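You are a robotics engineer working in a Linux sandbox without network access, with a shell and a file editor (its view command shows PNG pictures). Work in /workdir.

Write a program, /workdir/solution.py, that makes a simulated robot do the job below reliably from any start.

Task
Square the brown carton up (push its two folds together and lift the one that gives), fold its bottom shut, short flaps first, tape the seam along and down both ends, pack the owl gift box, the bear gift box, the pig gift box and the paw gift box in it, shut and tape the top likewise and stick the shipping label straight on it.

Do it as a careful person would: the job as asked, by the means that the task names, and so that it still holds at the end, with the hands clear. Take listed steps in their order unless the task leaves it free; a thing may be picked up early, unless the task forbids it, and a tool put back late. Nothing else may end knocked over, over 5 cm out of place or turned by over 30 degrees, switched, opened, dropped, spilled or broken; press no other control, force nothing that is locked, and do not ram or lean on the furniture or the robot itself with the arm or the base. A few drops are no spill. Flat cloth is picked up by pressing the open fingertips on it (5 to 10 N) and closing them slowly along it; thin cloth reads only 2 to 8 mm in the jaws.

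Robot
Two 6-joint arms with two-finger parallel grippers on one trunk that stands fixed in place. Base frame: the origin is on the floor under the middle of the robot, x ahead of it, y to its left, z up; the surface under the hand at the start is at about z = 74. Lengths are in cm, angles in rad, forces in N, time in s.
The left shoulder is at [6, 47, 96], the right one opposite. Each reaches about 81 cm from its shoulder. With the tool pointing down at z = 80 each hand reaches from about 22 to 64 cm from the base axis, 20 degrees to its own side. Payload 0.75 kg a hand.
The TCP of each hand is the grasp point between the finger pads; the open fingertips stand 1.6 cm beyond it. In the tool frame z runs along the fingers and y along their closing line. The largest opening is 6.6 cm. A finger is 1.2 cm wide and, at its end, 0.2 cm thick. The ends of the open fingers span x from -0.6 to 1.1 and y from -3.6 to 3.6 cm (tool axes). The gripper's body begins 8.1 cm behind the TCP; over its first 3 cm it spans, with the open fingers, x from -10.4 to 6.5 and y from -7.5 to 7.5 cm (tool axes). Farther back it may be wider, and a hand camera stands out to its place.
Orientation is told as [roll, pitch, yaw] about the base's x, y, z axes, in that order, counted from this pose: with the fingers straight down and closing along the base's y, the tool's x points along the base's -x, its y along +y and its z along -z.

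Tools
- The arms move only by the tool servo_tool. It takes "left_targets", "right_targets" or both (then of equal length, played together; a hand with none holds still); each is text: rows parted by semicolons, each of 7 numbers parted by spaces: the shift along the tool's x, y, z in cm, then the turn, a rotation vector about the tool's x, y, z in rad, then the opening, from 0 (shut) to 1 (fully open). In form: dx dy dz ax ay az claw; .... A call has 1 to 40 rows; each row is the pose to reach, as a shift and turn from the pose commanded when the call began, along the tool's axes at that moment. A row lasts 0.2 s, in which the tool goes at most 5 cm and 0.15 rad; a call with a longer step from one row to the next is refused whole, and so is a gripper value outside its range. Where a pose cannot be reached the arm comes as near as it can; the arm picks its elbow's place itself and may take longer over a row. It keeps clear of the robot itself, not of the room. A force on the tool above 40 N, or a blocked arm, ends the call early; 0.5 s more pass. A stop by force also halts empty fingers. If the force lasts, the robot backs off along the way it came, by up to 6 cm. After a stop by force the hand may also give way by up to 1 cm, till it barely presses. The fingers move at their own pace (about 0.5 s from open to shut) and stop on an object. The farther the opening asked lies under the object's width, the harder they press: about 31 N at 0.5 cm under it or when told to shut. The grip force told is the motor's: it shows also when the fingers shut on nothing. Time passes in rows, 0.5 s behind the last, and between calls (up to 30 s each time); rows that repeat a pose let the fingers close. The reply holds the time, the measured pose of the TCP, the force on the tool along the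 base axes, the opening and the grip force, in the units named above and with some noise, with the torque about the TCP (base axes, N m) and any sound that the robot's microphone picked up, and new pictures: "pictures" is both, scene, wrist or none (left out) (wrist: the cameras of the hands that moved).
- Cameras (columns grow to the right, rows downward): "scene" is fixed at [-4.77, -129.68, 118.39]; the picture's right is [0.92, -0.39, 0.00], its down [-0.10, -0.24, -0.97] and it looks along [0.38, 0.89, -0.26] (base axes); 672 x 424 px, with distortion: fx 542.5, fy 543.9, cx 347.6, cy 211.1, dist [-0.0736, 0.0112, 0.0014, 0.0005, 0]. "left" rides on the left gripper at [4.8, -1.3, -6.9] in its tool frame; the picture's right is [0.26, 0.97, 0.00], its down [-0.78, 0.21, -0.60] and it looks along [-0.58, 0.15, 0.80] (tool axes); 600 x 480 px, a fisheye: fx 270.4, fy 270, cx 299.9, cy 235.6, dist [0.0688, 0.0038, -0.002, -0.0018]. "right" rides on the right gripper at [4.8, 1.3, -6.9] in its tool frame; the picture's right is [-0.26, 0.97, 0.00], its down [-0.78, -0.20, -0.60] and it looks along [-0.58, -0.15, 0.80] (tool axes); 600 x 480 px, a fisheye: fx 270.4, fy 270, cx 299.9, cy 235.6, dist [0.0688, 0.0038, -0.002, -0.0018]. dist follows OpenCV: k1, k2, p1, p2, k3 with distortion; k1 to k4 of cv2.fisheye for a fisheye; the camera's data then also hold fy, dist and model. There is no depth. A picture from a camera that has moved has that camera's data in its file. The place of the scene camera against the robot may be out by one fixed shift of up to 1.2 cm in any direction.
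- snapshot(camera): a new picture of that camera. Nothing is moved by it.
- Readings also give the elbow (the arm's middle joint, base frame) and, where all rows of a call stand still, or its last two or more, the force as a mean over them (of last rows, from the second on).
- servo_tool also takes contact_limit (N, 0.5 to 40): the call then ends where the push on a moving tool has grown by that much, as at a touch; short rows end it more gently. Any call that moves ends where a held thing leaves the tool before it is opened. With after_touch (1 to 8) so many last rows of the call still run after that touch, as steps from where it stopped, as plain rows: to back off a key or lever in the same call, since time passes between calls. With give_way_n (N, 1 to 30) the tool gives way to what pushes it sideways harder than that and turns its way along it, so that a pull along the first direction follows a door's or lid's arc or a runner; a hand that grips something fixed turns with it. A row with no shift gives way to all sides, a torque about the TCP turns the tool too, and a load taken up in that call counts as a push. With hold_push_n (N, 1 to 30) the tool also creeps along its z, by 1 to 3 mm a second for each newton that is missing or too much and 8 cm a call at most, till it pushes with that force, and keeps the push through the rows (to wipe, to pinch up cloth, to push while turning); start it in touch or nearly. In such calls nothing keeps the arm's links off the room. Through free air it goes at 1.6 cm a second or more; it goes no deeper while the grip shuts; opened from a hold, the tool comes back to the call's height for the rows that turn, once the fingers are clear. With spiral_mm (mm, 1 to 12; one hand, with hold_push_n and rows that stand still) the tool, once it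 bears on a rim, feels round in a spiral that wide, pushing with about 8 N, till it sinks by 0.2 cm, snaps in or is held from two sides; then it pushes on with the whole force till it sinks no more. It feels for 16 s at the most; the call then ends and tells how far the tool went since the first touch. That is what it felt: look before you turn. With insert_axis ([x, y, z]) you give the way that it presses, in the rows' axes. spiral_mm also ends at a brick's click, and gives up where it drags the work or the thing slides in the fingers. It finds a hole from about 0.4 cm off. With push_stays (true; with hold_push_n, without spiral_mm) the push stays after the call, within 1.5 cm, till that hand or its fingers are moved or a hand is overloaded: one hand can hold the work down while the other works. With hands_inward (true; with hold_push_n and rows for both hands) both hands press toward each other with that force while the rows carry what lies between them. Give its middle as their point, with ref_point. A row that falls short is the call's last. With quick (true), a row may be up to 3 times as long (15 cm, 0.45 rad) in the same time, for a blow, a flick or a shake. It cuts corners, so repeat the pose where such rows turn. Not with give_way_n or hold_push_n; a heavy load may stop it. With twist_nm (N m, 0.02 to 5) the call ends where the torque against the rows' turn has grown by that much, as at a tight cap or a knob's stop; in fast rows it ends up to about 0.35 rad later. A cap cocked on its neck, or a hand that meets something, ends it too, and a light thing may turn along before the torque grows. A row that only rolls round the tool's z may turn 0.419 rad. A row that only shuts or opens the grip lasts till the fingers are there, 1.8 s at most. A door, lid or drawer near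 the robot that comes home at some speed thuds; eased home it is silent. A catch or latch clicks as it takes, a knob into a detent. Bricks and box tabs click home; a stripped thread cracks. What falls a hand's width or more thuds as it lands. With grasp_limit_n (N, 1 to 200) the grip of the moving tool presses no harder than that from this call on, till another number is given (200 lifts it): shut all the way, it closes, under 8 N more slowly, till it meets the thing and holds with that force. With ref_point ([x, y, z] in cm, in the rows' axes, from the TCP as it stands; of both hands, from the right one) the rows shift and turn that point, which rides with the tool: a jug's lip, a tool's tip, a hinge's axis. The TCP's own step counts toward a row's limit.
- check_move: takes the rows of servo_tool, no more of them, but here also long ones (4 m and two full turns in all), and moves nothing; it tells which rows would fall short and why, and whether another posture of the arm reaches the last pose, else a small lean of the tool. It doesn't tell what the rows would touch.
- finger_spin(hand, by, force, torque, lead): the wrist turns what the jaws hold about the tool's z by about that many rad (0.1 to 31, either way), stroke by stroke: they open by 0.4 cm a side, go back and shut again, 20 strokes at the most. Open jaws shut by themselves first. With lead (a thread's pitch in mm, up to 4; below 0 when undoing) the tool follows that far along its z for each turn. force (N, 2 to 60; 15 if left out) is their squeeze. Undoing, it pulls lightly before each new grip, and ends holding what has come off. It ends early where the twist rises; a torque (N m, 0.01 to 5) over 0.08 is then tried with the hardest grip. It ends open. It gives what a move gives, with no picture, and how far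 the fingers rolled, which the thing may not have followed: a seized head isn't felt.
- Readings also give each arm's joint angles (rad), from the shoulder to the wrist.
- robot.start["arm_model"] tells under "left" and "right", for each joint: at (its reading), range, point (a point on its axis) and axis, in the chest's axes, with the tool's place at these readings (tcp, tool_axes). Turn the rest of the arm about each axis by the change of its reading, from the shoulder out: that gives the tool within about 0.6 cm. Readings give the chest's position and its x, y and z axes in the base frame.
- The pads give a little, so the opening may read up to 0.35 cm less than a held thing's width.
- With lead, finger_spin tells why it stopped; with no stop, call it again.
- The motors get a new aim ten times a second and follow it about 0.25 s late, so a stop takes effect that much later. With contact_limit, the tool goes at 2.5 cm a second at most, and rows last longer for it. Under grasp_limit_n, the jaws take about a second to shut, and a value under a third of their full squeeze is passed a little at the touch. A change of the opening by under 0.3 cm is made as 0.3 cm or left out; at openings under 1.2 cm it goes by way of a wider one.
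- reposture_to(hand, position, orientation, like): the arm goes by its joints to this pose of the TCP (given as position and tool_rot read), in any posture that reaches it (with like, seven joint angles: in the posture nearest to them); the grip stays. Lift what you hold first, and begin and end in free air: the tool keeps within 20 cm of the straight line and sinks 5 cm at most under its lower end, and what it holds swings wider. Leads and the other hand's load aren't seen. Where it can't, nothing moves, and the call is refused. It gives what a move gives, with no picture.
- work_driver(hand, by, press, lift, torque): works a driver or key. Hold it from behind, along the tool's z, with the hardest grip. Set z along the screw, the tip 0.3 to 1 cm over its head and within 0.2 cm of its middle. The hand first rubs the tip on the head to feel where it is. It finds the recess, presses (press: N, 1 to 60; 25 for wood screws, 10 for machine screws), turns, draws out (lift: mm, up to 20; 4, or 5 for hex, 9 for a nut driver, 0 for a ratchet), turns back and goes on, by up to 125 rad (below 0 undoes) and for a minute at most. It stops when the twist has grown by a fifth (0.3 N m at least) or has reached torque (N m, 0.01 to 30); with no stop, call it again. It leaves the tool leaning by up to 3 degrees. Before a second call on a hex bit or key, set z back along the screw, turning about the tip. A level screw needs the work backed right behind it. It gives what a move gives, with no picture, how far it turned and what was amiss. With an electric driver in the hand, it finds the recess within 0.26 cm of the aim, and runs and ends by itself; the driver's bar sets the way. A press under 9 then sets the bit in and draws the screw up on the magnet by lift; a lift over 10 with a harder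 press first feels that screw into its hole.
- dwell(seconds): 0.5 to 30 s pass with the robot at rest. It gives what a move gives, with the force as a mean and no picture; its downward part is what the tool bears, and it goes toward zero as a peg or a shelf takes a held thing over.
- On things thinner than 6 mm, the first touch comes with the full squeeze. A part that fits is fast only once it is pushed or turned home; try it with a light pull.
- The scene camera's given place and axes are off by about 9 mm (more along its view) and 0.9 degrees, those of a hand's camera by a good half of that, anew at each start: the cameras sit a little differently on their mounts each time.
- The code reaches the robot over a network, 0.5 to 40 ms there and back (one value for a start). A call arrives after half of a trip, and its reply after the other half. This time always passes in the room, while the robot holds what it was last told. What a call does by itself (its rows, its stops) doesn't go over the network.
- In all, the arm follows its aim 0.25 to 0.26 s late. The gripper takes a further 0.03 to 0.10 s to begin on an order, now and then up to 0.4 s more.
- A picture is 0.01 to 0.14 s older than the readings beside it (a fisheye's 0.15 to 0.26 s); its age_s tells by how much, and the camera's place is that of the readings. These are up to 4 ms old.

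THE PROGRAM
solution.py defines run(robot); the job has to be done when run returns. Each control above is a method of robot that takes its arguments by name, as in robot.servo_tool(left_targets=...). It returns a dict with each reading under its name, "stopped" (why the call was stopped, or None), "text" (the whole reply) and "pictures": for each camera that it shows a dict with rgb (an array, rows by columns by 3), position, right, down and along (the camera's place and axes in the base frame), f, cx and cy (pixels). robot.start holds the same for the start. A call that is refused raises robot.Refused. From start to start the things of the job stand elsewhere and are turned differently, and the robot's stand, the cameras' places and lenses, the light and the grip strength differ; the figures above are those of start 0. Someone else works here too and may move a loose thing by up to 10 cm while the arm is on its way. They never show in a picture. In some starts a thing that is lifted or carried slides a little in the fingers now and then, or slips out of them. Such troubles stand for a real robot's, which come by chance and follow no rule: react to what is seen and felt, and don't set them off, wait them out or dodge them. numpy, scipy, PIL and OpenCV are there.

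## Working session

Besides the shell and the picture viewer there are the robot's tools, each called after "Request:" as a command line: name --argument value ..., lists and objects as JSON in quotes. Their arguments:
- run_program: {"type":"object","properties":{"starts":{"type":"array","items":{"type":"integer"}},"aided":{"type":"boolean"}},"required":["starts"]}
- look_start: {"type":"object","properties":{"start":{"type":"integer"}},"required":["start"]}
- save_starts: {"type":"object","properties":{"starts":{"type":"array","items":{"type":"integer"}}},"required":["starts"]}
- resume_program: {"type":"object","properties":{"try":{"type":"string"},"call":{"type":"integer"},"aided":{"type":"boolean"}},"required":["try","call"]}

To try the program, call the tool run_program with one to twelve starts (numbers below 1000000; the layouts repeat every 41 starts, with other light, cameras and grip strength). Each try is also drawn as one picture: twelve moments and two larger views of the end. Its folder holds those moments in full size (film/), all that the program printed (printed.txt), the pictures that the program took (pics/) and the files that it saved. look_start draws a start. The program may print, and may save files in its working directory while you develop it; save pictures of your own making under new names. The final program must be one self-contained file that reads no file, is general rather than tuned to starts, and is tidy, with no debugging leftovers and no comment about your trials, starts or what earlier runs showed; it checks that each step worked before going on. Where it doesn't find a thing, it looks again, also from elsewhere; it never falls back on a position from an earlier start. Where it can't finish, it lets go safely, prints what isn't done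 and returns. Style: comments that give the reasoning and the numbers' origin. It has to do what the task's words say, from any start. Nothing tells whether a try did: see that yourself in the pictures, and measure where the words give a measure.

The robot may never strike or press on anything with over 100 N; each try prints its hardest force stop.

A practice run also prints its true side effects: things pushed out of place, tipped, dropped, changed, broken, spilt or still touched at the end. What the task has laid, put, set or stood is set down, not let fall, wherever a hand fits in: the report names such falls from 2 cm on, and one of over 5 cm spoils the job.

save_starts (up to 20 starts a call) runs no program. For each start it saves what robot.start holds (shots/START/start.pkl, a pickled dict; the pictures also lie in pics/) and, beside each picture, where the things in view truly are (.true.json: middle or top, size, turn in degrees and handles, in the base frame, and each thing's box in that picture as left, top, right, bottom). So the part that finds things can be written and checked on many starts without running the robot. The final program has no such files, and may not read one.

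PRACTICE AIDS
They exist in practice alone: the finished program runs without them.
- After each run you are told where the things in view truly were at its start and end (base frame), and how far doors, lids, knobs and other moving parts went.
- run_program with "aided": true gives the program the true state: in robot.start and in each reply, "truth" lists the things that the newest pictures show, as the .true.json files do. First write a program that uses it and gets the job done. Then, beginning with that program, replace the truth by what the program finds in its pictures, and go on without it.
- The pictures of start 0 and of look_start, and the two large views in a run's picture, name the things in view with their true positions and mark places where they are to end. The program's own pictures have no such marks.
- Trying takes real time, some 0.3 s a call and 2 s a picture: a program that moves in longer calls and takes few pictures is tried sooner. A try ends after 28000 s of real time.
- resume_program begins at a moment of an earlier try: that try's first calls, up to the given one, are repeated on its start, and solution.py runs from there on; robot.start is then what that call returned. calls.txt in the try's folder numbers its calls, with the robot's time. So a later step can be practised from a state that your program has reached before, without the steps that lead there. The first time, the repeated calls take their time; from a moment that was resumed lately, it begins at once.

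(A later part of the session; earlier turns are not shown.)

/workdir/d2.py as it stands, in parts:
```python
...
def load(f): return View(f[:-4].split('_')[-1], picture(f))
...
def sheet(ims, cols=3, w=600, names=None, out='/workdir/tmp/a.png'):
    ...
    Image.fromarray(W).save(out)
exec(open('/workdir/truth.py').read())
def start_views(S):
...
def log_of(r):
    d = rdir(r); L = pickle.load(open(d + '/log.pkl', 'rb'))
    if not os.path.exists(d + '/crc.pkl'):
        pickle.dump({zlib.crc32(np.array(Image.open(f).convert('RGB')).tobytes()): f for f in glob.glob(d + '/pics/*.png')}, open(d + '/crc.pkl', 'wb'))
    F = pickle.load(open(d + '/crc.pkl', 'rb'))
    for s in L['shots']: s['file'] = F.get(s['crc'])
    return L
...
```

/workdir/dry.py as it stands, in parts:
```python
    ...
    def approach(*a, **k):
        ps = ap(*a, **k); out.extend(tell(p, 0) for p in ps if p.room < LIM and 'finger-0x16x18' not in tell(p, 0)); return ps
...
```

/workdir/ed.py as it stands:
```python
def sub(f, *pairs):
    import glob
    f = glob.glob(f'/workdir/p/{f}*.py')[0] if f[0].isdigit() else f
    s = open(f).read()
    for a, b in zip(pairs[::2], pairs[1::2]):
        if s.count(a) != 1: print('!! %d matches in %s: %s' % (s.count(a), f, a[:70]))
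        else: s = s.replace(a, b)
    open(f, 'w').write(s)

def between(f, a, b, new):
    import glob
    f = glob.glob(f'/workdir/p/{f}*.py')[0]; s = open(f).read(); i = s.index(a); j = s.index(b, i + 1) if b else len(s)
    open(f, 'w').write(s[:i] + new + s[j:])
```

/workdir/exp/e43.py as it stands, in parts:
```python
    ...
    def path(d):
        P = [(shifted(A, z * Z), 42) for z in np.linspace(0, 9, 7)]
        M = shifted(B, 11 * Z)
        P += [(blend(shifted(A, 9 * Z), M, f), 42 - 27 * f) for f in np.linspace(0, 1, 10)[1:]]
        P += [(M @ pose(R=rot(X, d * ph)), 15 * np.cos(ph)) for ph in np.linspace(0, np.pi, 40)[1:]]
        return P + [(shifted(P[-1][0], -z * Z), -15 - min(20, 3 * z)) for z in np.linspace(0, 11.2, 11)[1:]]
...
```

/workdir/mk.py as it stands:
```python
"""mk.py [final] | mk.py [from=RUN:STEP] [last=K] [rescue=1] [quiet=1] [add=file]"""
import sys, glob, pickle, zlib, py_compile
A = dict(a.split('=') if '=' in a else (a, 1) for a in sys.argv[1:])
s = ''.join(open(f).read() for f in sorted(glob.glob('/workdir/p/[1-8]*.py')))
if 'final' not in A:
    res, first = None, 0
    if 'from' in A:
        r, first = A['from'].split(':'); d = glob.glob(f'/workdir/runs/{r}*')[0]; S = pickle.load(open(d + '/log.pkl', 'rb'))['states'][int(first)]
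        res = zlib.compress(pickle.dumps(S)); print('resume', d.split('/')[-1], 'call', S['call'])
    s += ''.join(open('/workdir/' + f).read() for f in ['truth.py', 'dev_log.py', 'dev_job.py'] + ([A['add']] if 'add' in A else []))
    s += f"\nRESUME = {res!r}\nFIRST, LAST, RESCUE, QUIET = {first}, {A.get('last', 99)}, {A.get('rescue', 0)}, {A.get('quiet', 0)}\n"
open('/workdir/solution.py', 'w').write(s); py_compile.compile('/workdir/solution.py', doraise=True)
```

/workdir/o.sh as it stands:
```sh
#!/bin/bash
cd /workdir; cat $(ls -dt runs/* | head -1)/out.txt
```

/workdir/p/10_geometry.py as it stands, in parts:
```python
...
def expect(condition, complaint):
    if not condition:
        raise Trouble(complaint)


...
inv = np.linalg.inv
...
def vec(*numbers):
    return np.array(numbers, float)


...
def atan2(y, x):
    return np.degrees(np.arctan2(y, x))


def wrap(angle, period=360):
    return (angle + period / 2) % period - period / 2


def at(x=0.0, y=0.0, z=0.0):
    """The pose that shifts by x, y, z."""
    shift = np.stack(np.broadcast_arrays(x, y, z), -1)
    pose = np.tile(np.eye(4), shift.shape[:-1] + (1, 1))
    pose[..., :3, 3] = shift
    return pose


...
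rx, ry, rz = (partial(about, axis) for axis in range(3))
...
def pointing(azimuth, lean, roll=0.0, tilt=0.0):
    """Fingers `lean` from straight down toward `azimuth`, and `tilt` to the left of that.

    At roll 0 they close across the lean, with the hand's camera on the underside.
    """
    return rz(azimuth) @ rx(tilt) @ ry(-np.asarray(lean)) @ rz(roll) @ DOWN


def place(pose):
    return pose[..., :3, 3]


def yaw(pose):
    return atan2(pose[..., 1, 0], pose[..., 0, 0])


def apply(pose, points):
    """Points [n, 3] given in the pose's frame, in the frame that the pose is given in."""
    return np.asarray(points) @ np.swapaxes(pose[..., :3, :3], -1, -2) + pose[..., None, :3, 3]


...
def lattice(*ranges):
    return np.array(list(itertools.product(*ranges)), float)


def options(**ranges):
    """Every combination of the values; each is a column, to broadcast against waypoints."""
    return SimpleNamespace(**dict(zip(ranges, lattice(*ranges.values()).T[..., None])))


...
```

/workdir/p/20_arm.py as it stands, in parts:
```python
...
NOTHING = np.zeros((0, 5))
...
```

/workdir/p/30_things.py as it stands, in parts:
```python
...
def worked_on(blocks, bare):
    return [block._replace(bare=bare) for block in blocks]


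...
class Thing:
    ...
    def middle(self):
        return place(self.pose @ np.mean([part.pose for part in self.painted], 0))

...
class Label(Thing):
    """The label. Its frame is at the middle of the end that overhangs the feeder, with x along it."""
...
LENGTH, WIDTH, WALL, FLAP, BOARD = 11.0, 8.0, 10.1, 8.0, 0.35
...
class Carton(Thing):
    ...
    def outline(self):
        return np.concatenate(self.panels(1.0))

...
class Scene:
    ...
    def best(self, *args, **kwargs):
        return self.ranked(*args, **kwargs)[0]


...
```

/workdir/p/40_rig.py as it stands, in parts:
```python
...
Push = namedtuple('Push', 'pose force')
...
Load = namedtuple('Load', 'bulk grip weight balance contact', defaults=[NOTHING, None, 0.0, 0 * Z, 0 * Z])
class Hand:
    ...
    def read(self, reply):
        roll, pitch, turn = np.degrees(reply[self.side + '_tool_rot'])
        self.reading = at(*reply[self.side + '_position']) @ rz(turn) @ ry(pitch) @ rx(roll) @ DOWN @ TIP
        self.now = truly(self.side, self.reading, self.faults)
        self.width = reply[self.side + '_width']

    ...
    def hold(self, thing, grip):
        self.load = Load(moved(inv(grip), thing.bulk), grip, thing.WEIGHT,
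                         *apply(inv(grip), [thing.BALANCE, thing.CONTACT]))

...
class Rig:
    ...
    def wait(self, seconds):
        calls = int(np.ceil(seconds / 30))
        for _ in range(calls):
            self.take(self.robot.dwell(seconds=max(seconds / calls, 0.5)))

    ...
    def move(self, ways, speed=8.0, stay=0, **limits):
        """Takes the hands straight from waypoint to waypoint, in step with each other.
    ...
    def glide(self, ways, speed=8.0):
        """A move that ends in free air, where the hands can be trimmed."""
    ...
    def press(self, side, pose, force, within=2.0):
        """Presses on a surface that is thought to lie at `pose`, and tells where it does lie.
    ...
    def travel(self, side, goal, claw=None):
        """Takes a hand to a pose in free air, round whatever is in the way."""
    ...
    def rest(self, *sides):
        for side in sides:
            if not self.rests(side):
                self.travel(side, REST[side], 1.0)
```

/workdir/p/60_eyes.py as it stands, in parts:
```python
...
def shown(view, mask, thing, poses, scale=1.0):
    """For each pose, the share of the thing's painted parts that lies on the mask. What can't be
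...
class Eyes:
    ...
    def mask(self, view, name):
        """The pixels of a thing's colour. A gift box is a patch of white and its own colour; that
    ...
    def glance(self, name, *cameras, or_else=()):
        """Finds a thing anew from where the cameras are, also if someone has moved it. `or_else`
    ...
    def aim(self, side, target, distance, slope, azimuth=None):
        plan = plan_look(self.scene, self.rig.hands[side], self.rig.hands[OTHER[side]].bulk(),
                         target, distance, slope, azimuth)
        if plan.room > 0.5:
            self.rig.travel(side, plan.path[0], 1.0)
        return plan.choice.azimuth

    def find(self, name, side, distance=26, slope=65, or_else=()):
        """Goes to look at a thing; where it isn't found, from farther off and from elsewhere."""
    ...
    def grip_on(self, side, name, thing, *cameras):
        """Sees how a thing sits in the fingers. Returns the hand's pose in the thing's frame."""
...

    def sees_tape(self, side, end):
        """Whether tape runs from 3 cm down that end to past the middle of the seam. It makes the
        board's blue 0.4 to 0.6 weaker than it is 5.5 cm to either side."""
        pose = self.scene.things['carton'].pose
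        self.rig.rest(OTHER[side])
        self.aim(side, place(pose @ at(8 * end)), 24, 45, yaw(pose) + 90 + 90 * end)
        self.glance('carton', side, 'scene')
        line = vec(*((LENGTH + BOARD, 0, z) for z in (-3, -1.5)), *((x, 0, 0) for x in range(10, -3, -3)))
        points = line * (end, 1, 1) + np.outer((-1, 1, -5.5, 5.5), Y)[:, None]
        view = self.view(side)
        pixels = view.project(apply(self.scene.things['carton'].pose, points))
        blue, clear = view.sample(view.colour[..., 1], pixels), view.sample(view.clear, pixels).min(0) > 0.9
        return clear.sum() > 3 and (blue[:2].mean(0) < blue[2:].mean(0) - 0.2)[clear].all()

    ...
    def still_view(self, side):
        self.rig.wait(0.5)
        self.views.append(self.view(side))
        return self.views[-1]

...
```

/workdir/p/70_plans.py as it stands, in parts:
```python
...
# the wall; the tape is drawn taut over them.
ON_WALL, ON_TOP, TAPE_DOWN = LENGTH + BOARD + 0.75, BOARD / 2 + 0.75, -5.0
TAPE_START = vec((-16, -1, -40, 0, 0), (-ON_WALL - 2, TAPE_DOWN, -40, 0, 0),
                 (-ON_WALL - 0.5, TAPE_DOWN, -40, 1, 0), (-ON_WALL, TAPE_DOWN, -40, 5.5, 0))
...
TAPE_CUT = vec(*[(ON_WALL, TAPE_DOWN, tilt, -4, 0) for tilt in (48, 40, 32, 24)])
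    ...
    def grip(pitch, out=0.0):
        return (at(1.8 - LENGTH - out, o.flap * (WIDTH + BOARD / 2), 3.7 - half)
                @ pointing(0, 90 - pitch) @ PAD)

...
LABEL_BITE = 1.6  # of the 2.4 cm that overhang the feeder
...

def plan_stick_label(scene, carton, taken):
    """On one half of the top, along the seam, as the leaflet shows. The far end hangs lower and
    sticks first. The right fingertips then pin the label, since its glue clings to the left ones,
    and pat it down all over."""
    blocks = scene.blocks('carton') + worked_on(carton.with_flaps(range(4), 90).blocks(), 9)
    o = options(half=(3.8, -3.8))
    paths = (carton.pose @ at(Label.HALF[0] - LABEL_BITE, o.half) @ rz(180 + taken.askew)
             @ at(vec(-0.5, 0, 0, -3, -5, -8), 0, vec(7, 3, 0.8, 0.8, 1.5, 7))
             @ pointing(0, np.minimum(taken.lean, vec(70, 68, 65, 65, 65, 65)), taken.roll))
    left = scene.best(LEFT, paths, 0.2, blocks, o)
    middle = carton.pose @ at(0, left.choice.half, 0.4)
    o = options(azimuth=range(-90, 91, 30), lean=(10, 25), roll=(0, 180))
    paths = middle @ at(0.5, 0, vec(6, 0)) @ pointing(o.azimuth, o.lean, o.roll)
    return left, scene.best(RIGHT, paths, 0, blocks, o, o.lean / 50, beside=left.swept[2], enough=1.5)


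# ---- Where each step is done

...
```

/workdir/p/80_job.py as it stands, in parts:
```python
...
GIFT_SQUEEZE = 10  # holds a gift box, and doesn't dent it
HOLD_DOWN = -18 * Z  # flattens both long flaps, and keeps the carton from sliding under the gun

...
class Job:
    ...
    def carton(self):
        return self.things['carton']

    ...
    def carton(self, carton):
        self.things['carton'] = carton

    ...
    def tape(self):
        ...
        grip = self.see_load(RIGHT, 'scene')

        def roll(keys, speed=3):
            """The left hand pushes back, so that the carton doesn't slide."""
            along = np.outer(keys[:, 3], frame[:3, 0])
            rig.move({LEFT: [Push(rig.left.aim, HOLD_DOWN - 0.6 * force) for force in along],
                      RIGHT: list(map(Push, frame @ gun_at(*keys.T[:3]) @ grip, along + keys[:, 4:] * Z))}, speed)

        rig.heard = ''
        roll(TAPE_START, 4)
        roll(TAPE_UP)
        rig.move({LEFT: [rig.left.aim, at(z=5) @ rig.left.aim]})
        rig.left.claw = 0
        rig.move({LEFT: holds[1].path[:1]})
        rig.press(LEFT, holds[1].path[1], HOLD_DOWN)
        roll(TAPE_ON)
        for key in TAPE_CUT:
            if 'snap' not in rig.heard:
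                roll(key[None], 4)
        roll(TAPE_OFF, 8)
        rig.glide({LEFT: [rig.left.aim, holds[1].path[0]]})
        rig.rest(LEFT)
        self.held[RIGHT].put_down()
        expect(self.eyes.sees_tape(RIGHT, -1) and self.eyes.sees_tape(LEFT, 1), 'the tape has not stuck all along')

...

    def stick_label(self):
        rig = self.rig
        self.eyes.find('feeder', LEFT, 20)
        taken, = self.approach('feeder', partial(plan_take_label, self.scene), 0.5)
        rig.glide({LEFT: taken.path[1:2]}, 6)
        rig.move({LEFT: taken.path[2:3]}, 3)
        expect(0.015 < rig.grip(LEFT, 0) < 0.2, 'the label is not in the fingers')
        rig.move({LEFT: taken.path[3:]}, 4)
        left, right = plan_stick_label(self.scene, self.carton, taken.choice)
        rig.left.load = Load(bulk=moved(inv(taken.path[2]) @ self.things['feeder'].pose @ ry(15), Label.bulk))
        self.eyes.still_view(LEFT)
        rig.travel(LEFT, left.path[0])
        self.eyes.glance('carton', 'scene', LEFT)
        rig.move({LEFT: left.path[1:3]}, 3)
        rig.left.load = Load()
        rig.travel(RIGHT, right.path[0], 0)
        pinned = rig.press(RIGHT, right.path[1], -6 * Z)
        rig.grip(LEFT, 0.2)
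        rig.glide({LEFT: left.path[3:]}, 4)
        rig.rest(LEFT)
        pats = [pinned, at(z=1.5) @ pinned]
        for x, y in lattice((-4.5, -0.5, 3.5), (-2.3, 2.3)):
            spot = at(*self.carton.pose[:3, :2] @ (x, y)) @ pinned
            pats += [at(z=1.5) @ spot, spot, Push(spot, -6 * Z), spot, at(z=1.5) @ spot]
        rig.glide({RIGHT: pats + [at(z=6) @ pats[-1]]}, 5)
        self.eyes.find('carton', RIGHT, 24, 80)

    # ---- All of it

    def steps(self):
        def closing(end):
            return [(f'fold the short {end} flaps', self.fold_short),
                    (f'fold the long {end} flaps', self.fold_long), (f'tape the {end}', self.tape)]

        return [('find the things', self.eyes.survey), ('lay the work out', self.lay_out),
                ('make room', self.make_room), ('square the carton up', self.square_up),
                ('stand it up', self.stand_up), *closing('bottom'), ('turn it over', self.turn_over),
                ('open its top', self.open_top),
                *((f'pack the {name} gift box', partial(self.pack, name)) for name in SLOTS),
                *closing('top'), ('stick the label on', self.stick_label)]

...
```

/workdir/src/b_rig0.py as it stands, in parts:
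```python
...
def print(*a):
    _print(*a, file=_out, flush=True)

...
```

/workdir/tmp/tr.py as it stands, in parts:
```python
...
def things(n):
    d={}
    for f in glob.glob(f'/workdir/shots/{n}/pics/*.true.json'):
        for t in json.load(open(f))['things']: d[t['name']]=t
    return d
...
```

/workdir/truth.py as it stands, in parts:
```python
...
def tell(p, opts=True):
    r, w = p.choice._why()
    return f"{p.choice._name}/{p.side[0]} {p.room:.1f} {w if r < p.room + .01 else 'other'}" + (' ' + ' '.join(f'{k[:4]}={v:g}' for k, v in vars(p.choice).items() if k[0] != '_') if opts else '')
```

View /workdir/tmp/a.png

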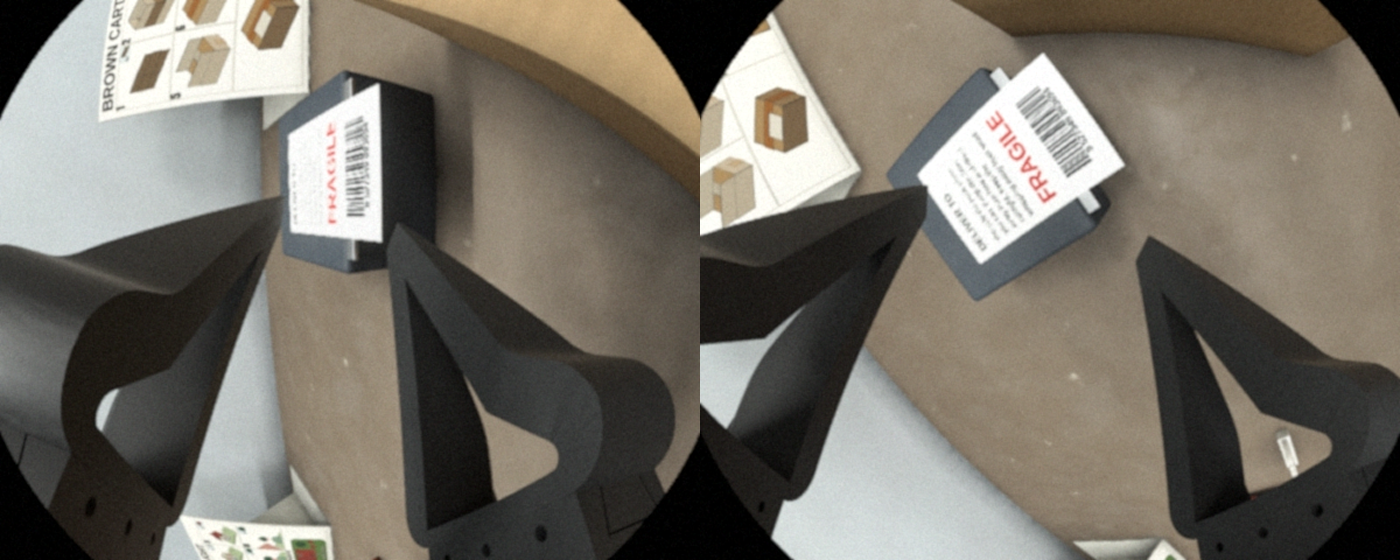

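```bash
cd /workdir && cp -r p p_bak9 && cat > tmp/e.py <<'E'
from ed import *
sub('80', """        expect(0.015 < rig.grip(LEFT, 0) < 0.2, 'the label is not in the fingers')
""", """        self.eyes.still_view(LEFT)
        rig.grip(LEFT, 0)
        self.eyes.still_view(LEFT)
""", """        self.eyes.glance('carton', 'scene', LEFT)
        rig.move({LEFT: left.path[1:3]}, 3)
""", """        self.eyes.aim(RIGHT, place(self.carton.pose), 26, 75)
        self.eyes.glance('carton', RIGHT, 'scene', LEFT)
        rig.move({LEFT: left.path[1:3]}, 3)
        self.eyes.still_view(RIGHT)
""", """        rig.heard = ''
        roll(TAPE_START, 4)""", """        roll(TAPE_START, 4)""", """        for key in TAPE_CUT:""", """        rig.heard = ''
        for key in TAPE_CUT:""")
sub('70', "BOARD / 2 + 0.75, -5.0", "BOARD / 2 + 0.75, -4.5")
E
PYTHONPATH=. python3 tmp/e.py && python3 mk.py from=079:17
```

```text
resume 079_start0 call 606
```

Request:
resume_program --try "079_start0" --call 606 --aided true

```text
start 0: the program ran to its end; ended at 1430 s after 43 calls; force stops 0; side effects: none; picture: runs/080_start0/film.png
truly, at the start (base frame, cm): owl gift box middle [43.1, 8.4, 76.1], turned -102.0 degrees; brown carton inside top [37.0, -23.0, 82.3], turned -90.0 degrees; bear gift box middle [34.1, 15.7, 75.6], turned -117.0 degrees; pig gift box middle [29.8, 4.2, 75.7], turned 160.0 degrees; paw gift box middle [34.9, -8.5, 75.4], turned 88.0 degrees; shipping label middle [53.5, 1.5, 81.5], turned -90.0 degrees; brown carton back wall middle [41.5, -39.0, 75.1], turned to 178.0 degrees (shut 90.0, open 0.0); brown carton right wall middle [41.5, -42.0, 74.5], turned to 2.0 degrees (shut 90.0, open 0.0); brown carton back bottom flap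 middle [32.4, -39.0, 75.1], turned to 0.0 degrees (shut 90.0, open 0.0); brown carton back top flap middle [50.6, -39.0, 75.1], turned to 0.0 degrees (shut 90.0, open 0.0); brown carton right bottom flap middle [32.8, -42.0, 74.5], turned to -0.0 degrees (shut 90.0, open 0.0); brown carton right top flap middle [50.2, -42.0, 74.5], turned to -0.0 degrees (shut 90.0, open 0.0); brown carton front bottom flap middle [32.4, -23.0, 74.2], turned to 0.0 degrees (shut 90.0, open 0.0); brown carton left wall middle [41.5, -20.0, 74.8], turned to 2.0 degrees (shut 90.0, open 0.0); brown carton front top flap middle [50.6, -23.0, 74.2], turned to 0.0 degrees (shut 90.0, open 0.0); brown carton left bottom flap middle [32.8, -20.0, 74.8], turned to 0.0 degrees (shut 90.0, open 0.0)
truly, at the end (base frame, cm): brown carton middle [30.7, -14.2, 79.2], turned 141.0 degrees; shipping label middle [38.3, -4.6, 84.4], turned -128.0 degrees; little owl middle [31.5, 41.0, 75.9], turned -90.0 degrees; picket fence middle [39.5, 42.5, 75.9], turned -90.0 degrees; brown carton front top flap middle [33.2, -11.0, 84.3], turned to 90.7 degrees (shut 90.0, open 0.0); picket fence middle [47.0, 41.0, 75.9], turned -90.0 degrees; brown carton left top flap middle [41.4, -12.3, 83.3], turned to 98.3 degrees (shut 90.0, open 0.0); brown carton left wall middle [44.6, -14.8, 79.2], turned to 90.0 degrees (shut 90.0, open 0.0); cottage roof middle [51.0, 55.5, 78.3], turned -90.0 degrees; brown carton back top flap middle [38.4, -4.6, 84.2], turned to 90.8 degrees (shut 90.0, open 0.0); brown carton right top flap middle [30.2, -3.3, 83.3], turned to 98.2 degrees (shut 90.0, open 0.0); red tape gun middle [45.4, -66.1, 76.9], turned 12.0 degrees
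truly, parts that move: brown carton back wall turns from 90 (shut) to 0 (open) degrees: 178 at the start, 90 to 178 on the way, 90 at the end; brown carton right wall turns from 90 (shut) to 0 (open) degrees: 2 at the start, 2 to 90 on the way, 90 at the end; brown carton back bottom flap turns from 90 (shut) to 0 (open) degrees: 0 at the start, 0 to 90.3 on the way, 90 at the end; brown carton back top flap turns from 90 (shut) to 0 (open) degrees: 0 at the start, -46.3 to 90.8 on the way, 90.8 at the end; brown carton right bottom flap turns from 90 (shut) to 0 (open) degrees: -0 at the start, -0 to 90 on the way, 89.8 at the end; brown carton right top flap turns from 90 (shut) to 0 (open) degrees: -0 at the start, -0 to 98.6 on the way, 98.2 at the end; brown carton front bottom flap turns from 90 (shut) to 0 (open) degrees: 0 at the start, 0 to 90.3 on the way, 90 at the end; brown carton left wall turns from 90 (shut) to 0 (open) degrees: 2 at the start, 2 to 90 on the way, 90 at the end
Done.
```

```bash
cd /workdir && export OMP_NUM_THREADS=1; ./o.sh | tail -20; python3 - <<'E'
exec(open('d2.py').read())
L=log_of(80)
fs=[s['file'] for s in L['shots'] if 'scene' not in s['file']]
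print([f[-14:] for f in fs])
sheet(fs[2:],4,420)
last=None
for s in L['shots']:
    v=s['T'].get('shipping label'); v=v and {k:v[k] for k in ('centre','yaw','tilt','foot_top_z')}
    if v!=last: print(s['reply']['t'],v)
    last=v
E
```

```text
 1324 == 17 stick the label on
 1329 #0 see feeder ls 1.02 err [-0.2 -0.1 -0.   0.4]
 1343 #1 see feeder ls 1.06 err [-0.2 -0.1 -0.   0.3]
 1343    take_label/l 0.9 cam-0x22x8@1 roll=90 aske=-30 lean=62
 1350   width 0.00 miss [ 0.4 -0.3  1.3]
 1373 #2 see carton rsl 0.80 err [-0.2 -0.   0.2 -0.1] [ 0 -9 -9  0  0] true [ 35.8  -7.8  84.2 141.5] [ 0 98 98 91 91]
 1386   press right [ 0.   0.  -0.1]
 1425 #3 see carton rs 0.86 err [-0.  -0.1  0.2 -0.1] [-1 -8 -9  0  0] true [ 35.8  -7.8  84.2 141.3] [ 0 98 98 91 91]
 1430 real 318 s, 30 calls, 14 pictures
['s/667_left.png', 's/670_left.png', 's/675_left.png', 's/680_left.png', 's/683_left.png', 's/686_left.png', '/691_right.png', 's/693_left.png', '/696_right.png', '/708_right.png']
1324.0 {'centre': [53.5, 1.5, 81.5], 'yaw': -90.0, 'tilt': 0, 'foot_top_z': [81.4, 81.6]}
1350.6 {'centre': [53.8, 1.2, 82.7], 'yaw': -92.0, 'tilt': 11, 'foot_top_z': [81.5, 83.9]}
1357.0 {'centre': [47.2, 4.9, 92.7], 'yaw': -93.0, 'tilt': 41, 'foot_top_z': [88.7, 96.8]}
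1373.3 {'centre': [37.6, -3.1, 88.7], 'yaw': -131.0, 'tilt': 40, 'foot_top_z': [84.7, 92.8]}
1379.8 {'centre': [38.3, -5.0, 85.7], 'yaw': -131.0, 'tilt': 13, 'foot_top_z': [84.4, 87.0]}
1425.1 {'centre': [38.3, -4.6, 84.4], 'yaw': -128.0, 'tilt': 1, 'foot_top_z': [84.4, 84.5]}
```

View /workdir/tmp/a.png

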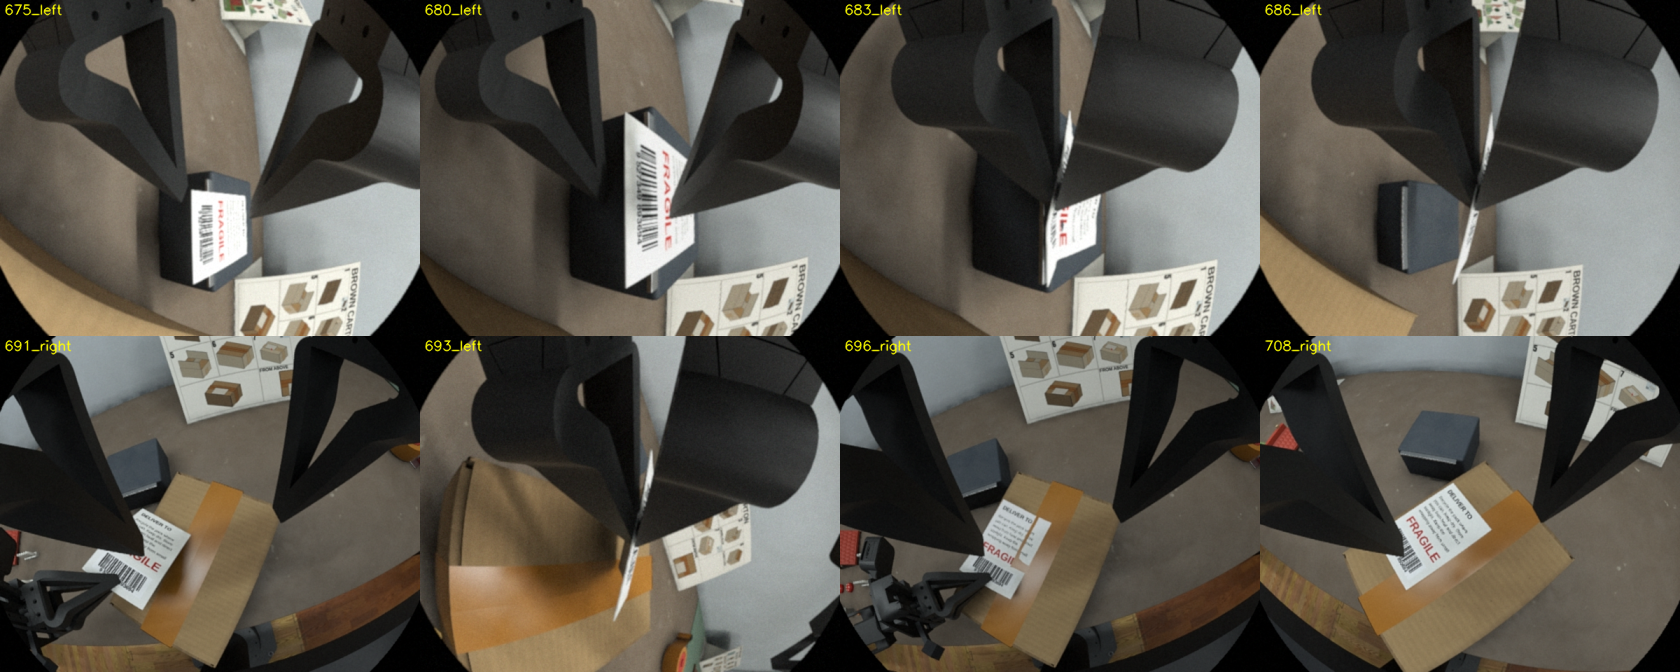

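```bash
cd /workdir && cat > tmp/e.py <<'E'
from ed import *
between('70', "def plan_stick_label(", "# ---- Where each step is done", '''def label_grip(taken):
    """The hand in the label's frame. The label takes the fingers' slope, and droops 13 degrees."""
    return at(LABEL_BITE) @ ry(-13) @ rz(taken.askew) @ pointing(0, 90, taken.roll)


def label_spot(carton, choice):
    """Along the seam on one half of the top, as the leaflet shows."""
    return carton.pose @ at(0, choice.half, BOARD / 2) @ rz(choice.turn) @ at(-Label.HALF[0])


def plan_lay_label(scene, carton, grip):
    """Straight down; the far end touches first, too lightly to stick, and slides into place."""
    o = options(half=(3.5, -3.5), turn=(0, 180), lean=(65, 58))
    (x, y, _), fingers = place(grip), grip[:3, 2]
    paths = (label_spot(carton, o) @ at(x, y) @ rz(atan2(fingers[1], fingers[0]))
             @ at(vec(-0.5, 0, -3, -5, -8), 0, vec(10, 0.6, 0.6, 1.3, 7))
             @ pointing(0, o.lean, ROLL_SIGN * np.sign(grip[2, 1])))
    blocks = scene.blocks('carton') + worked_on(carton.blocks(), 9)
    return scene.best(LEFT, paths, 0.2, blocks, o, (65 - o.lean) / 10)


def plan_pat(scene, label, spots, beside=NOTHING):
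    """The right fingertips come down on these spots of the label, one after the other."""
    o = options(azimuth=range(-90, 91, 30), lean=(10, 25), roll=(0, 180))
    x, y, z = np.repeat(spots, 3, 0).T + np.outer(Z, np.tile((1.7, 0.2, 1.7), len(spots)))
    paths = (label.pose @ at(Label.HALF[0] + np.r_[x[0], x, x[-1]], np.r_[y[0], y, y[-1]], np.r_[6, z, 6])
             @ rz(o.azimuth - yaw(label.pose)) @ pointing(0, o.lean, o.roll))
    blocks = scene.blocks('carton', 'label') + worked_on(scene.things['carton'].blocks(), 9)
    return scene.best(RIGHT, paths, 0, blocks, o, o.lean / 50, beside=beside, enough=1.5)


''')
E
sed -n 84,91p p/10_geometry.py; sed -n 133,147p p/10_geometry.py; cat ed.py; cat dry.py; cat truth.py | head -60
```

```text
def pointing(azimuth, lean, roll=0.0, tilt=0.0):
    """Fingers `lean` from straight down toward `azimuth`, and `tilt` to the left of that.

    At roll 0 they close across the lean, with the hand's camera on the underside.
    """
    return rz(azimuth) @ rx(tilt) @ ry(-np.asarray(lean)) @ rz(roll) @ DOWN


def lattice(*ranges):
    return np.array(list(itertools.product(*ranges)), float)


def options(**ranges):
    """Every combination of the values; each is a column, to broadcast against waypoints."""
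    return SimpleNamespace(**dict(zip(ranges, lattice(*ranges.values()).T[..., None])))


def chain(*paths):
    """Paths [option, waypoint] joined end to end."""
    count = max(len(path) for path in paths)
    return np.concatenate([np.broadcast_to(path, (count,) + path.shape[1:]) for path in paths], 1)


def sub(f, *pairs):
    import glob
    f = glob.glob(f'/workdir/p/{f}*.py')[0] if f[0].isdigit() else f
    s = open(f).read()
    for a, b in zip(pairs[::2], pairs[1::2]):
        if s.count(a) != 1: print('!! %d matches in %s: %s' % (s.count(a), f, a[:70]))
        else: s = s.replace(a, b)
    open(f, 'w').write(s)

def between(f, a, b, new):
    import glob
    f = glob.glob(f'/workdir/p/{f}*.py')[0]; s = open(f).read(); i = s.index(a); j = s.index(b, i + 1) if b else len(s)
    open(f, 'w').write(s[:i] + new + s[j:])
"""dry.py START: the job on an ideal robot with ideal eyes"""
exec(open('/workdir/d2.py').read())
import traceback
def one(n):
    S, sc = start_scene(n); sc.things['gun'] = Gun(at(42, -52, 76.9) @ rz(8)) if n in (21, 24, 33) else sc.things['gun']; out = []
    class Fake:
        Refused = KeyError; start = S; t = 0
        T = {s: Hand(s, S).now @ inv(TIP) for s in SIDES}; c = dict.fromkeys(SIDES, 1.)
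        def reply(s, stopped=None):
            r = dict(stopped=stopped)
            for a in SIDES: r.update({a + '_position': place(s.T[a]), a + '_tool_rot': Rotation.from_matrix((s.T[a] @ DOWN)[:3, :3]).as_euler('xyz'), a + '_width': s.c[a] * 6.6})
            f = sys._getframe()
            while f:
                w = {'take_gift': 5.1, 'pinch': .25, 'take_gun': 2, 'take_label': .04}.get(f.f_code.co_name); f = f.f_back
                if w: s.w = w
            for a in SIDES: r[a + '_width'] = r[a + '_width'] or getattr(s, 'w', 0)
            return r
        def dwell(s, seconds): s.t += seconds; return s.reply()
        def servo_tool(s, **kw):
            for a in SIDES:
                if a + '_targets' not in kw: continue
                rows = np.array([r.split() for r in kw[a + '_targets'].split(';')], float); T0 = s.T[a]
                for r in rows:
                    T = T0 @ from_steps(np.r_[r[:3], np.degrees(r[3:6])]); assert near(T, s.T[a], 5, 8.59), apart(T, s.T[a])
                    dq = np.abs(posture(a, T @ TIP)[0] - posture(a, s.T[a] @ TIP)[0])
                    if dq.max() > 22: out.append(f'jump {a} q{dq.argmax() + 1} {dq.max():.0f}')
                    s.T[a], s.c[a] = T, r[6]
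                    if 'contact_limit' in kw and (T @ TIP)[2, 3] < TABLE: return s.reply('as much as was asked')
            s.t += .2 * len(rows) + .5; return s.reply()
    robot = Fake(); job = Job(robot)
    def survey(): job.things.update(sc.things); job.scene.edge, job.scene.bare = sc.edge, sc.bare
    job.eyes.survey = survey; job.eyes.glance = lambda *a, **k: True; job.eyes.grip_on = lambda side, *c, **k: job.rig.hands[side].load.grip; job.eyes.sees_tape = job.eyes.still_view = lambda *a: True
    exec(open('/workdir/dry_more.py').read(), globals(), locals())
    ap = job.approach
    def approach(*a, **k):
        ps = ap(*a, **k); out.extend(tell(p, 0) for p in ps if p.room < LIM and 'finger-0x16x18' not in tell(p, 0)); return ps
    job.approach = approach; t = time.time()
    for k, (title, step) in enumerate(job.steps()):
        try: step()
        except Trouble as e: out.append(f'TROUBLE {k} {e} < ' + ' '.join(f.name for f in traceback.extract_tb(e.__traceback__)[1:-1])); break
        except Exception: out.append(traceback.format_exc()[-500:]); break
    return f'{n} {job.packer} {robot.t:.0f}s cpu {time.time() - t:.0f}: ' + ', '.join(dict.fromkeys(out))
LIM = float(sys.argv[2]) if len(sys.argv) > 2 else 0
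for o in pmap(one, eval(sys.argv[1])): print(o)
def true_thing(T, name, guess=None):
    """The true Thing from a dict of truth entries, or None."""
    from scipy.optimize import least_squares
    def unit(v): return np.asarray(v, float) / norm(np.asarray(v, float))
    if name in GIFT_SIZES:
        t = T.get(name + ' gift box')
        return t and Gift(at(*t['centre']) @ rz(t['yaw']), t['size'])
    if name == 'feeder':
        t = T.get('shipping label')
        return t and Feeder(at(*t['centre']) @ rz(t['yaw'] + 90) @ at(-5.7))
    if name == 'gun':
        t = T.get('red tape gun')
        if not t: return None
        if t['tilt'] < 3: return Gun(at(*t['centre'][:2], 76.9) @ rz(t['yaw']) @ at(-9.33, -1.73))
        def res(p):
            G = guess.pose @ from_steps(p); u = G[:3, 0]
            return np.r_[(place(G) - t['handles'][0]) / .03, (place(G @ at(9.33, 1.73)) - t['centre']) / .03, (np.degrees(np.arccos(np.clip(G[2, 2], -1, 1))) - t['tilt']) / .3, wrap(yaw(G) - t['yaw']) / .3 * min(1, 8 * np.hypot(*u[:2]))]
        return Gun(guess.pose @ from_steps(least_squares(res, np.zeros(6)).x))
    if name == 'flat':
        t = T.get('brown carton inside')
        if not t: return None
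        a = t['yaw'] + 90
        w = T.get('brown carton back wall')
        if w: d = np.subtract(w['centre'], w['pivot']); a = (a + atan2(d[1], d[0]) - 90) / 2
        return Flat(at(*t['top'][:2], 74) @ rz(a) @ at(4.5))
    if name == 'carton':
        W = {s: T.get(f'brown carton {s} wall') for s in ('left', 'right', 'back')}
        s = 'right' if W['right'] else 'left'
        w = W[s]
        if not w: return None
        th = w['now']; x = -unit(w['axis']); d = unit(np.subtract(w['centre'], w['pivot']))
        if s == 'left': d = -d
        y = -Rotation.from_rotvec(x * np.radians(th - 1.25)).apply(d)
        if W['left'] and W['right']: y = unit(np.subtract(W['left']['centre'], W['right']['centre']))
        z = unit(np.cross(x, y)); y = np.cross(z, x)
        mid = np.mean([W[k]['centre'] for k in SIDES], 0) if W['left'] and W['right'] else np.array(w['centre']) + (11.17 if s == 'right' else -11.17) * y
        end = 'top' if guess.floored else 'bottom'
        kz = x if guess.floored else -x
        kx = y if y @ guess.pose[:3, 0] > 0 else -y
        K = at(*mid + 5.05 * kz); K[:3, :3] = np.column_stack([kx, np.cross(kz, kx), kz])
        names = (['left', 'right'] if kx @ y > 0 else ['right', 'left']) + (['front', 'back'] if K[:3, 1] @ z > 0 else ['back', 'front'])
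        flaps = [T.get(f'brown carton {n} {end} flap', {'now': g})['now'] for n, g in zip(names, guess.flaps)]
        e = K[:3, :3].T @ (-cos(th) * y + sin(th) * z)
        return Carton(K, flaps, guess.floored, wrap(atan2(e[1], e[0]) - 90, 180))
_ranked = Scene.ranked
def ranked(self, side, paths, claw, blocks, choices, cost=0.0, load=NOTHING, beside=NOTHING, enough=2.0, count=1):
    import sys
    plans = _ranked(self, side, paths, claw, blocks, choices, cost, load, beside, enough, count)
    fr = sys._getframe(1)
    while fr and not fr.f_code.co_name.startswith('plan_'): fr = fr.f_back
    name = fr.f_code.co_name[5:] if fr else '?'
    for p in plans:
        def why(p=p):
            q, span = posture(side, p.path); r = []
            J = np.minimum(q - JOINT_LOW, JOINT_HIGH - q) / 4; i, j = np.unravel_index(J.argmin(), J.shape); r.append((J.min(), f'q{j + 1}@{i}'))
            r.append(((REACH - span).min(), f'reach@{span.argmax()}'))
            if np.abs(np.diff(q, axis=0)).max(initial=0) > 120: r.append((-9, 'jump'))
            bl = [b for b in blocks if b.pose.ndim < 4]
            g = np.stack([self.gaps(p.swept[:, [k]], bl) for k in range(p.swept.shape[1])]); k, i, j = np.unravel_index(g.argmin(), g.shape)
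            part = 'arm' if k < 13 else 'finger' if k < 35 else 'cam' if k == 35 else 'rail' if k < 46 else 'body' if k < 52 else 'dummy' if k < 55 else 'load'
```

```bash
cd /workdir && sed -i 's/ROLL_SIGN/-90/' tmp/e.py && cat >> tmp/e.py <<'E'
between('70', "def plan_pat(", "# ---- Where each step is done", '''def plan_pat(scene, label, spots, beside=NOTHING):
    """The right fingertips come down on these spots of the label, counted from its middle."""
    o = options(azimuth=range(-90, 91, 30), lean=(10, 25), roll=(0, 180))
    points = apply(label.pose @ at(Label.HALF[0]), [(*spots[0], 9), *((*spot, 0.2) for spot in spots)])
    blocks = scene.blocks('carton', 'label') + worked_on(scene.things['carton'].blocks(), 9)
    return scene.best(RIGHT, at(*points.T) @ pointing(o.azimuth, o.lean, o.roll), 0, blocks, o, o.lean / 50,
                      beside=beside, enough=1.5)


''')
between('80', "    def stick_label(self):", "    # ---- All of it", '''    def take_label(self):
        """It is too thin to be felt in the fingers, so a look at the feeder has to tell."""
        rig = self.rig
        self.eyes.find('feeder', LEFT, 20)
        plan, = self.approach('feeder', partial(plan_take_label, self.scene), 0.5)
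        rig.glide({LEFT: plan.path[1:2]}, 6)
        rig.move({LEFT: plan.path[2:3]}, 3)
        rig.grip(LEFT, 0)
        rig.move({LEFT: plan.path[3:]}, 4)
        expect(not self.eyes.sees_paint('feeder', LEFT), 'the label has stayed on the feeder')
        rig.left.hold(Label, label_grip(plan.choice))

    def lay_label(self):
        """The right fingertips pin the label down, since its glue clings to the left ones."""
        rig, eyes = self.rig, self.eyes
        eyes.find('carton', RIGHT, 26, 80)
        rig.rest(RIGHT)
        plan = plan_lay_label(self.scene, self.carton, rig.left.load.grip)
        rig.travel(LEFT, plan.path[0])
        eyes.aim(RIGHT, Label(rig.left.now @ inv(rig.left.load.grip)).middle, 24, 70)
        grip = eyes.grip_on(LEFT, 'label', Label(None), RIGHT)
        eyes.glance('carton', RIGHT, 'scene')
        plan = plan_lay_label(self.scene, self.carton, grip)
        label = Label(label_spot(self.carton, plan.choice))
        rig.travel(LEFT, plan.path[0])
        rig.move({LEFT: plan.path[1:2]}, 3)
        pin = plan_pat(self.scene, label, [(0, 0)], plan.swept[1])
        rig.travel(RIGHT, pin.path[0], 0)
        rig.press(RIGHT, pin.path[1], PAT)
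        self.things['label'], rig.left.load = label, Load()
        rig.grip(LEFT, 0.2)
        rig.glide({LEFT: plan.path[2:]}, 4)
        rig.glide({RIGHT: [rig.right.aim, pin.path[0]]})

    def pat_label(self):
        rig, spots = self.rig, lattice((-4.2, 0, 4.2), (-2.4, 2.4))
        plan, = self.approach('label', lambda label: plan_pat(self.scene, label, spots), 0)
        sunk = rig.press(RIGHT, plan.path[1], PAT) @ inv(plan.path[1])
        pats = [key for spot in sunk @ plan.path[1:]
                for key in (at(z=1.5) @ spot, spot, Push(spot, PAT), spot, at(z=1.5) @ spot)]
        rig.glide({RIGHT: [*pats[3:], at(z=6) @ pats[-1]]}, 5)
        self.eyes.find('label', RIGHT, 24, 80)
        self.eyes.glance('carton', RIGHT, 'scene')
        lies = inv(self.carton.pose) @ self.things['label'].pose
        corners = np.abs(apply(lies, Label.outline[:, 0]))[:, :2]
        expect(abs(wrap(yaw(lies), 180)) < 8 and (corners < (LENGTH + BOARD, WIDTH + BOARD)).all(),
               'the label does not lie straight on the top')

''')
sub('80', "*closing('top'), ('stick the label on', self.stick_label)]", """*closing('top'), ('take the label', self.take_label),
                ('lay the label on', self.lay_label), ('press the label down', self.pat_label)]""",
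 "HOLD_DOWN = ", "PAT = -6 * Z  # sticks the label, and hardly bends the flap under it\nHOLD_DOWN = ")
sub('60', "    def sees_tape(self", '''    def sees_paint(self, name, side):
        """Whether a thing's colour is still where it was."""
        self.rig.wait(0.5)
        view, thing = self.view(side), self.scene.things[name]
        return shown(view, self.mask(view, name), thing, thing.pose) > 0.55

    def sees_tape(self''')
sub('/workdir/dry.py', "job.eyes.sees_tape = ", "job.eyes.sees_paint = lambda *a: False; job.eyes.sees_tape = ")
sub('/workdir/truth.py', "    if name == 'gun':", """    if name == 'label':
        t = T.get('shipping label')
        return t and Label(at(*t['centre']) @ rz(t['yaw'] + 90) @ at(-5.7))
    if name == 'gun':""")
E
PYTHONPATH=. python3 tmp/e.py; cat dry_more.py; export OMP_NUM_THREADS=1 OPENBLAS_NUM_THREADS=1; time python3 dry.py "[0,1]"
```

```text
def _press(side, pose, force, within=2, rig=job.rig):
    rig.move({side: [Push(pose, force)]}); return pose
job.rig.press = _press

def _expect(c, why, e=globals().setdefault('expect0', expect)): e(c or any(w in why for w in ('slipped off', 'does not open', 'label is not in')), why)
globals()['expect'] = _expect
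globals()['STIFFNESS'] = np.full(6, 1e6)
0 left 1031s cpu 31: 
1 left 989s cpu 22: 
real	0m31.321s
user	0m52.487s
sys	0m0.804s
```

```bash
cd /workdir && export OMP_NUM_THREADS=1 OPENBLAS_NUM_THREADS=1; timeout 570 python3 dry.py "range(2,40)" -0.3 2>&1 | cut -c1-330
```

```text
(no output)
```

```bash
cd /workdir && export OMP_NUM_THREADS=1 OPENBLAS_NUM_THREADS=1; pkill -f dry.py; (python3 dry.py "range(2,40)" -0.3 > tmp/dry.txt 2>&1 &) ; python3 mk.py quiet=1
```

```text
(no output)
```

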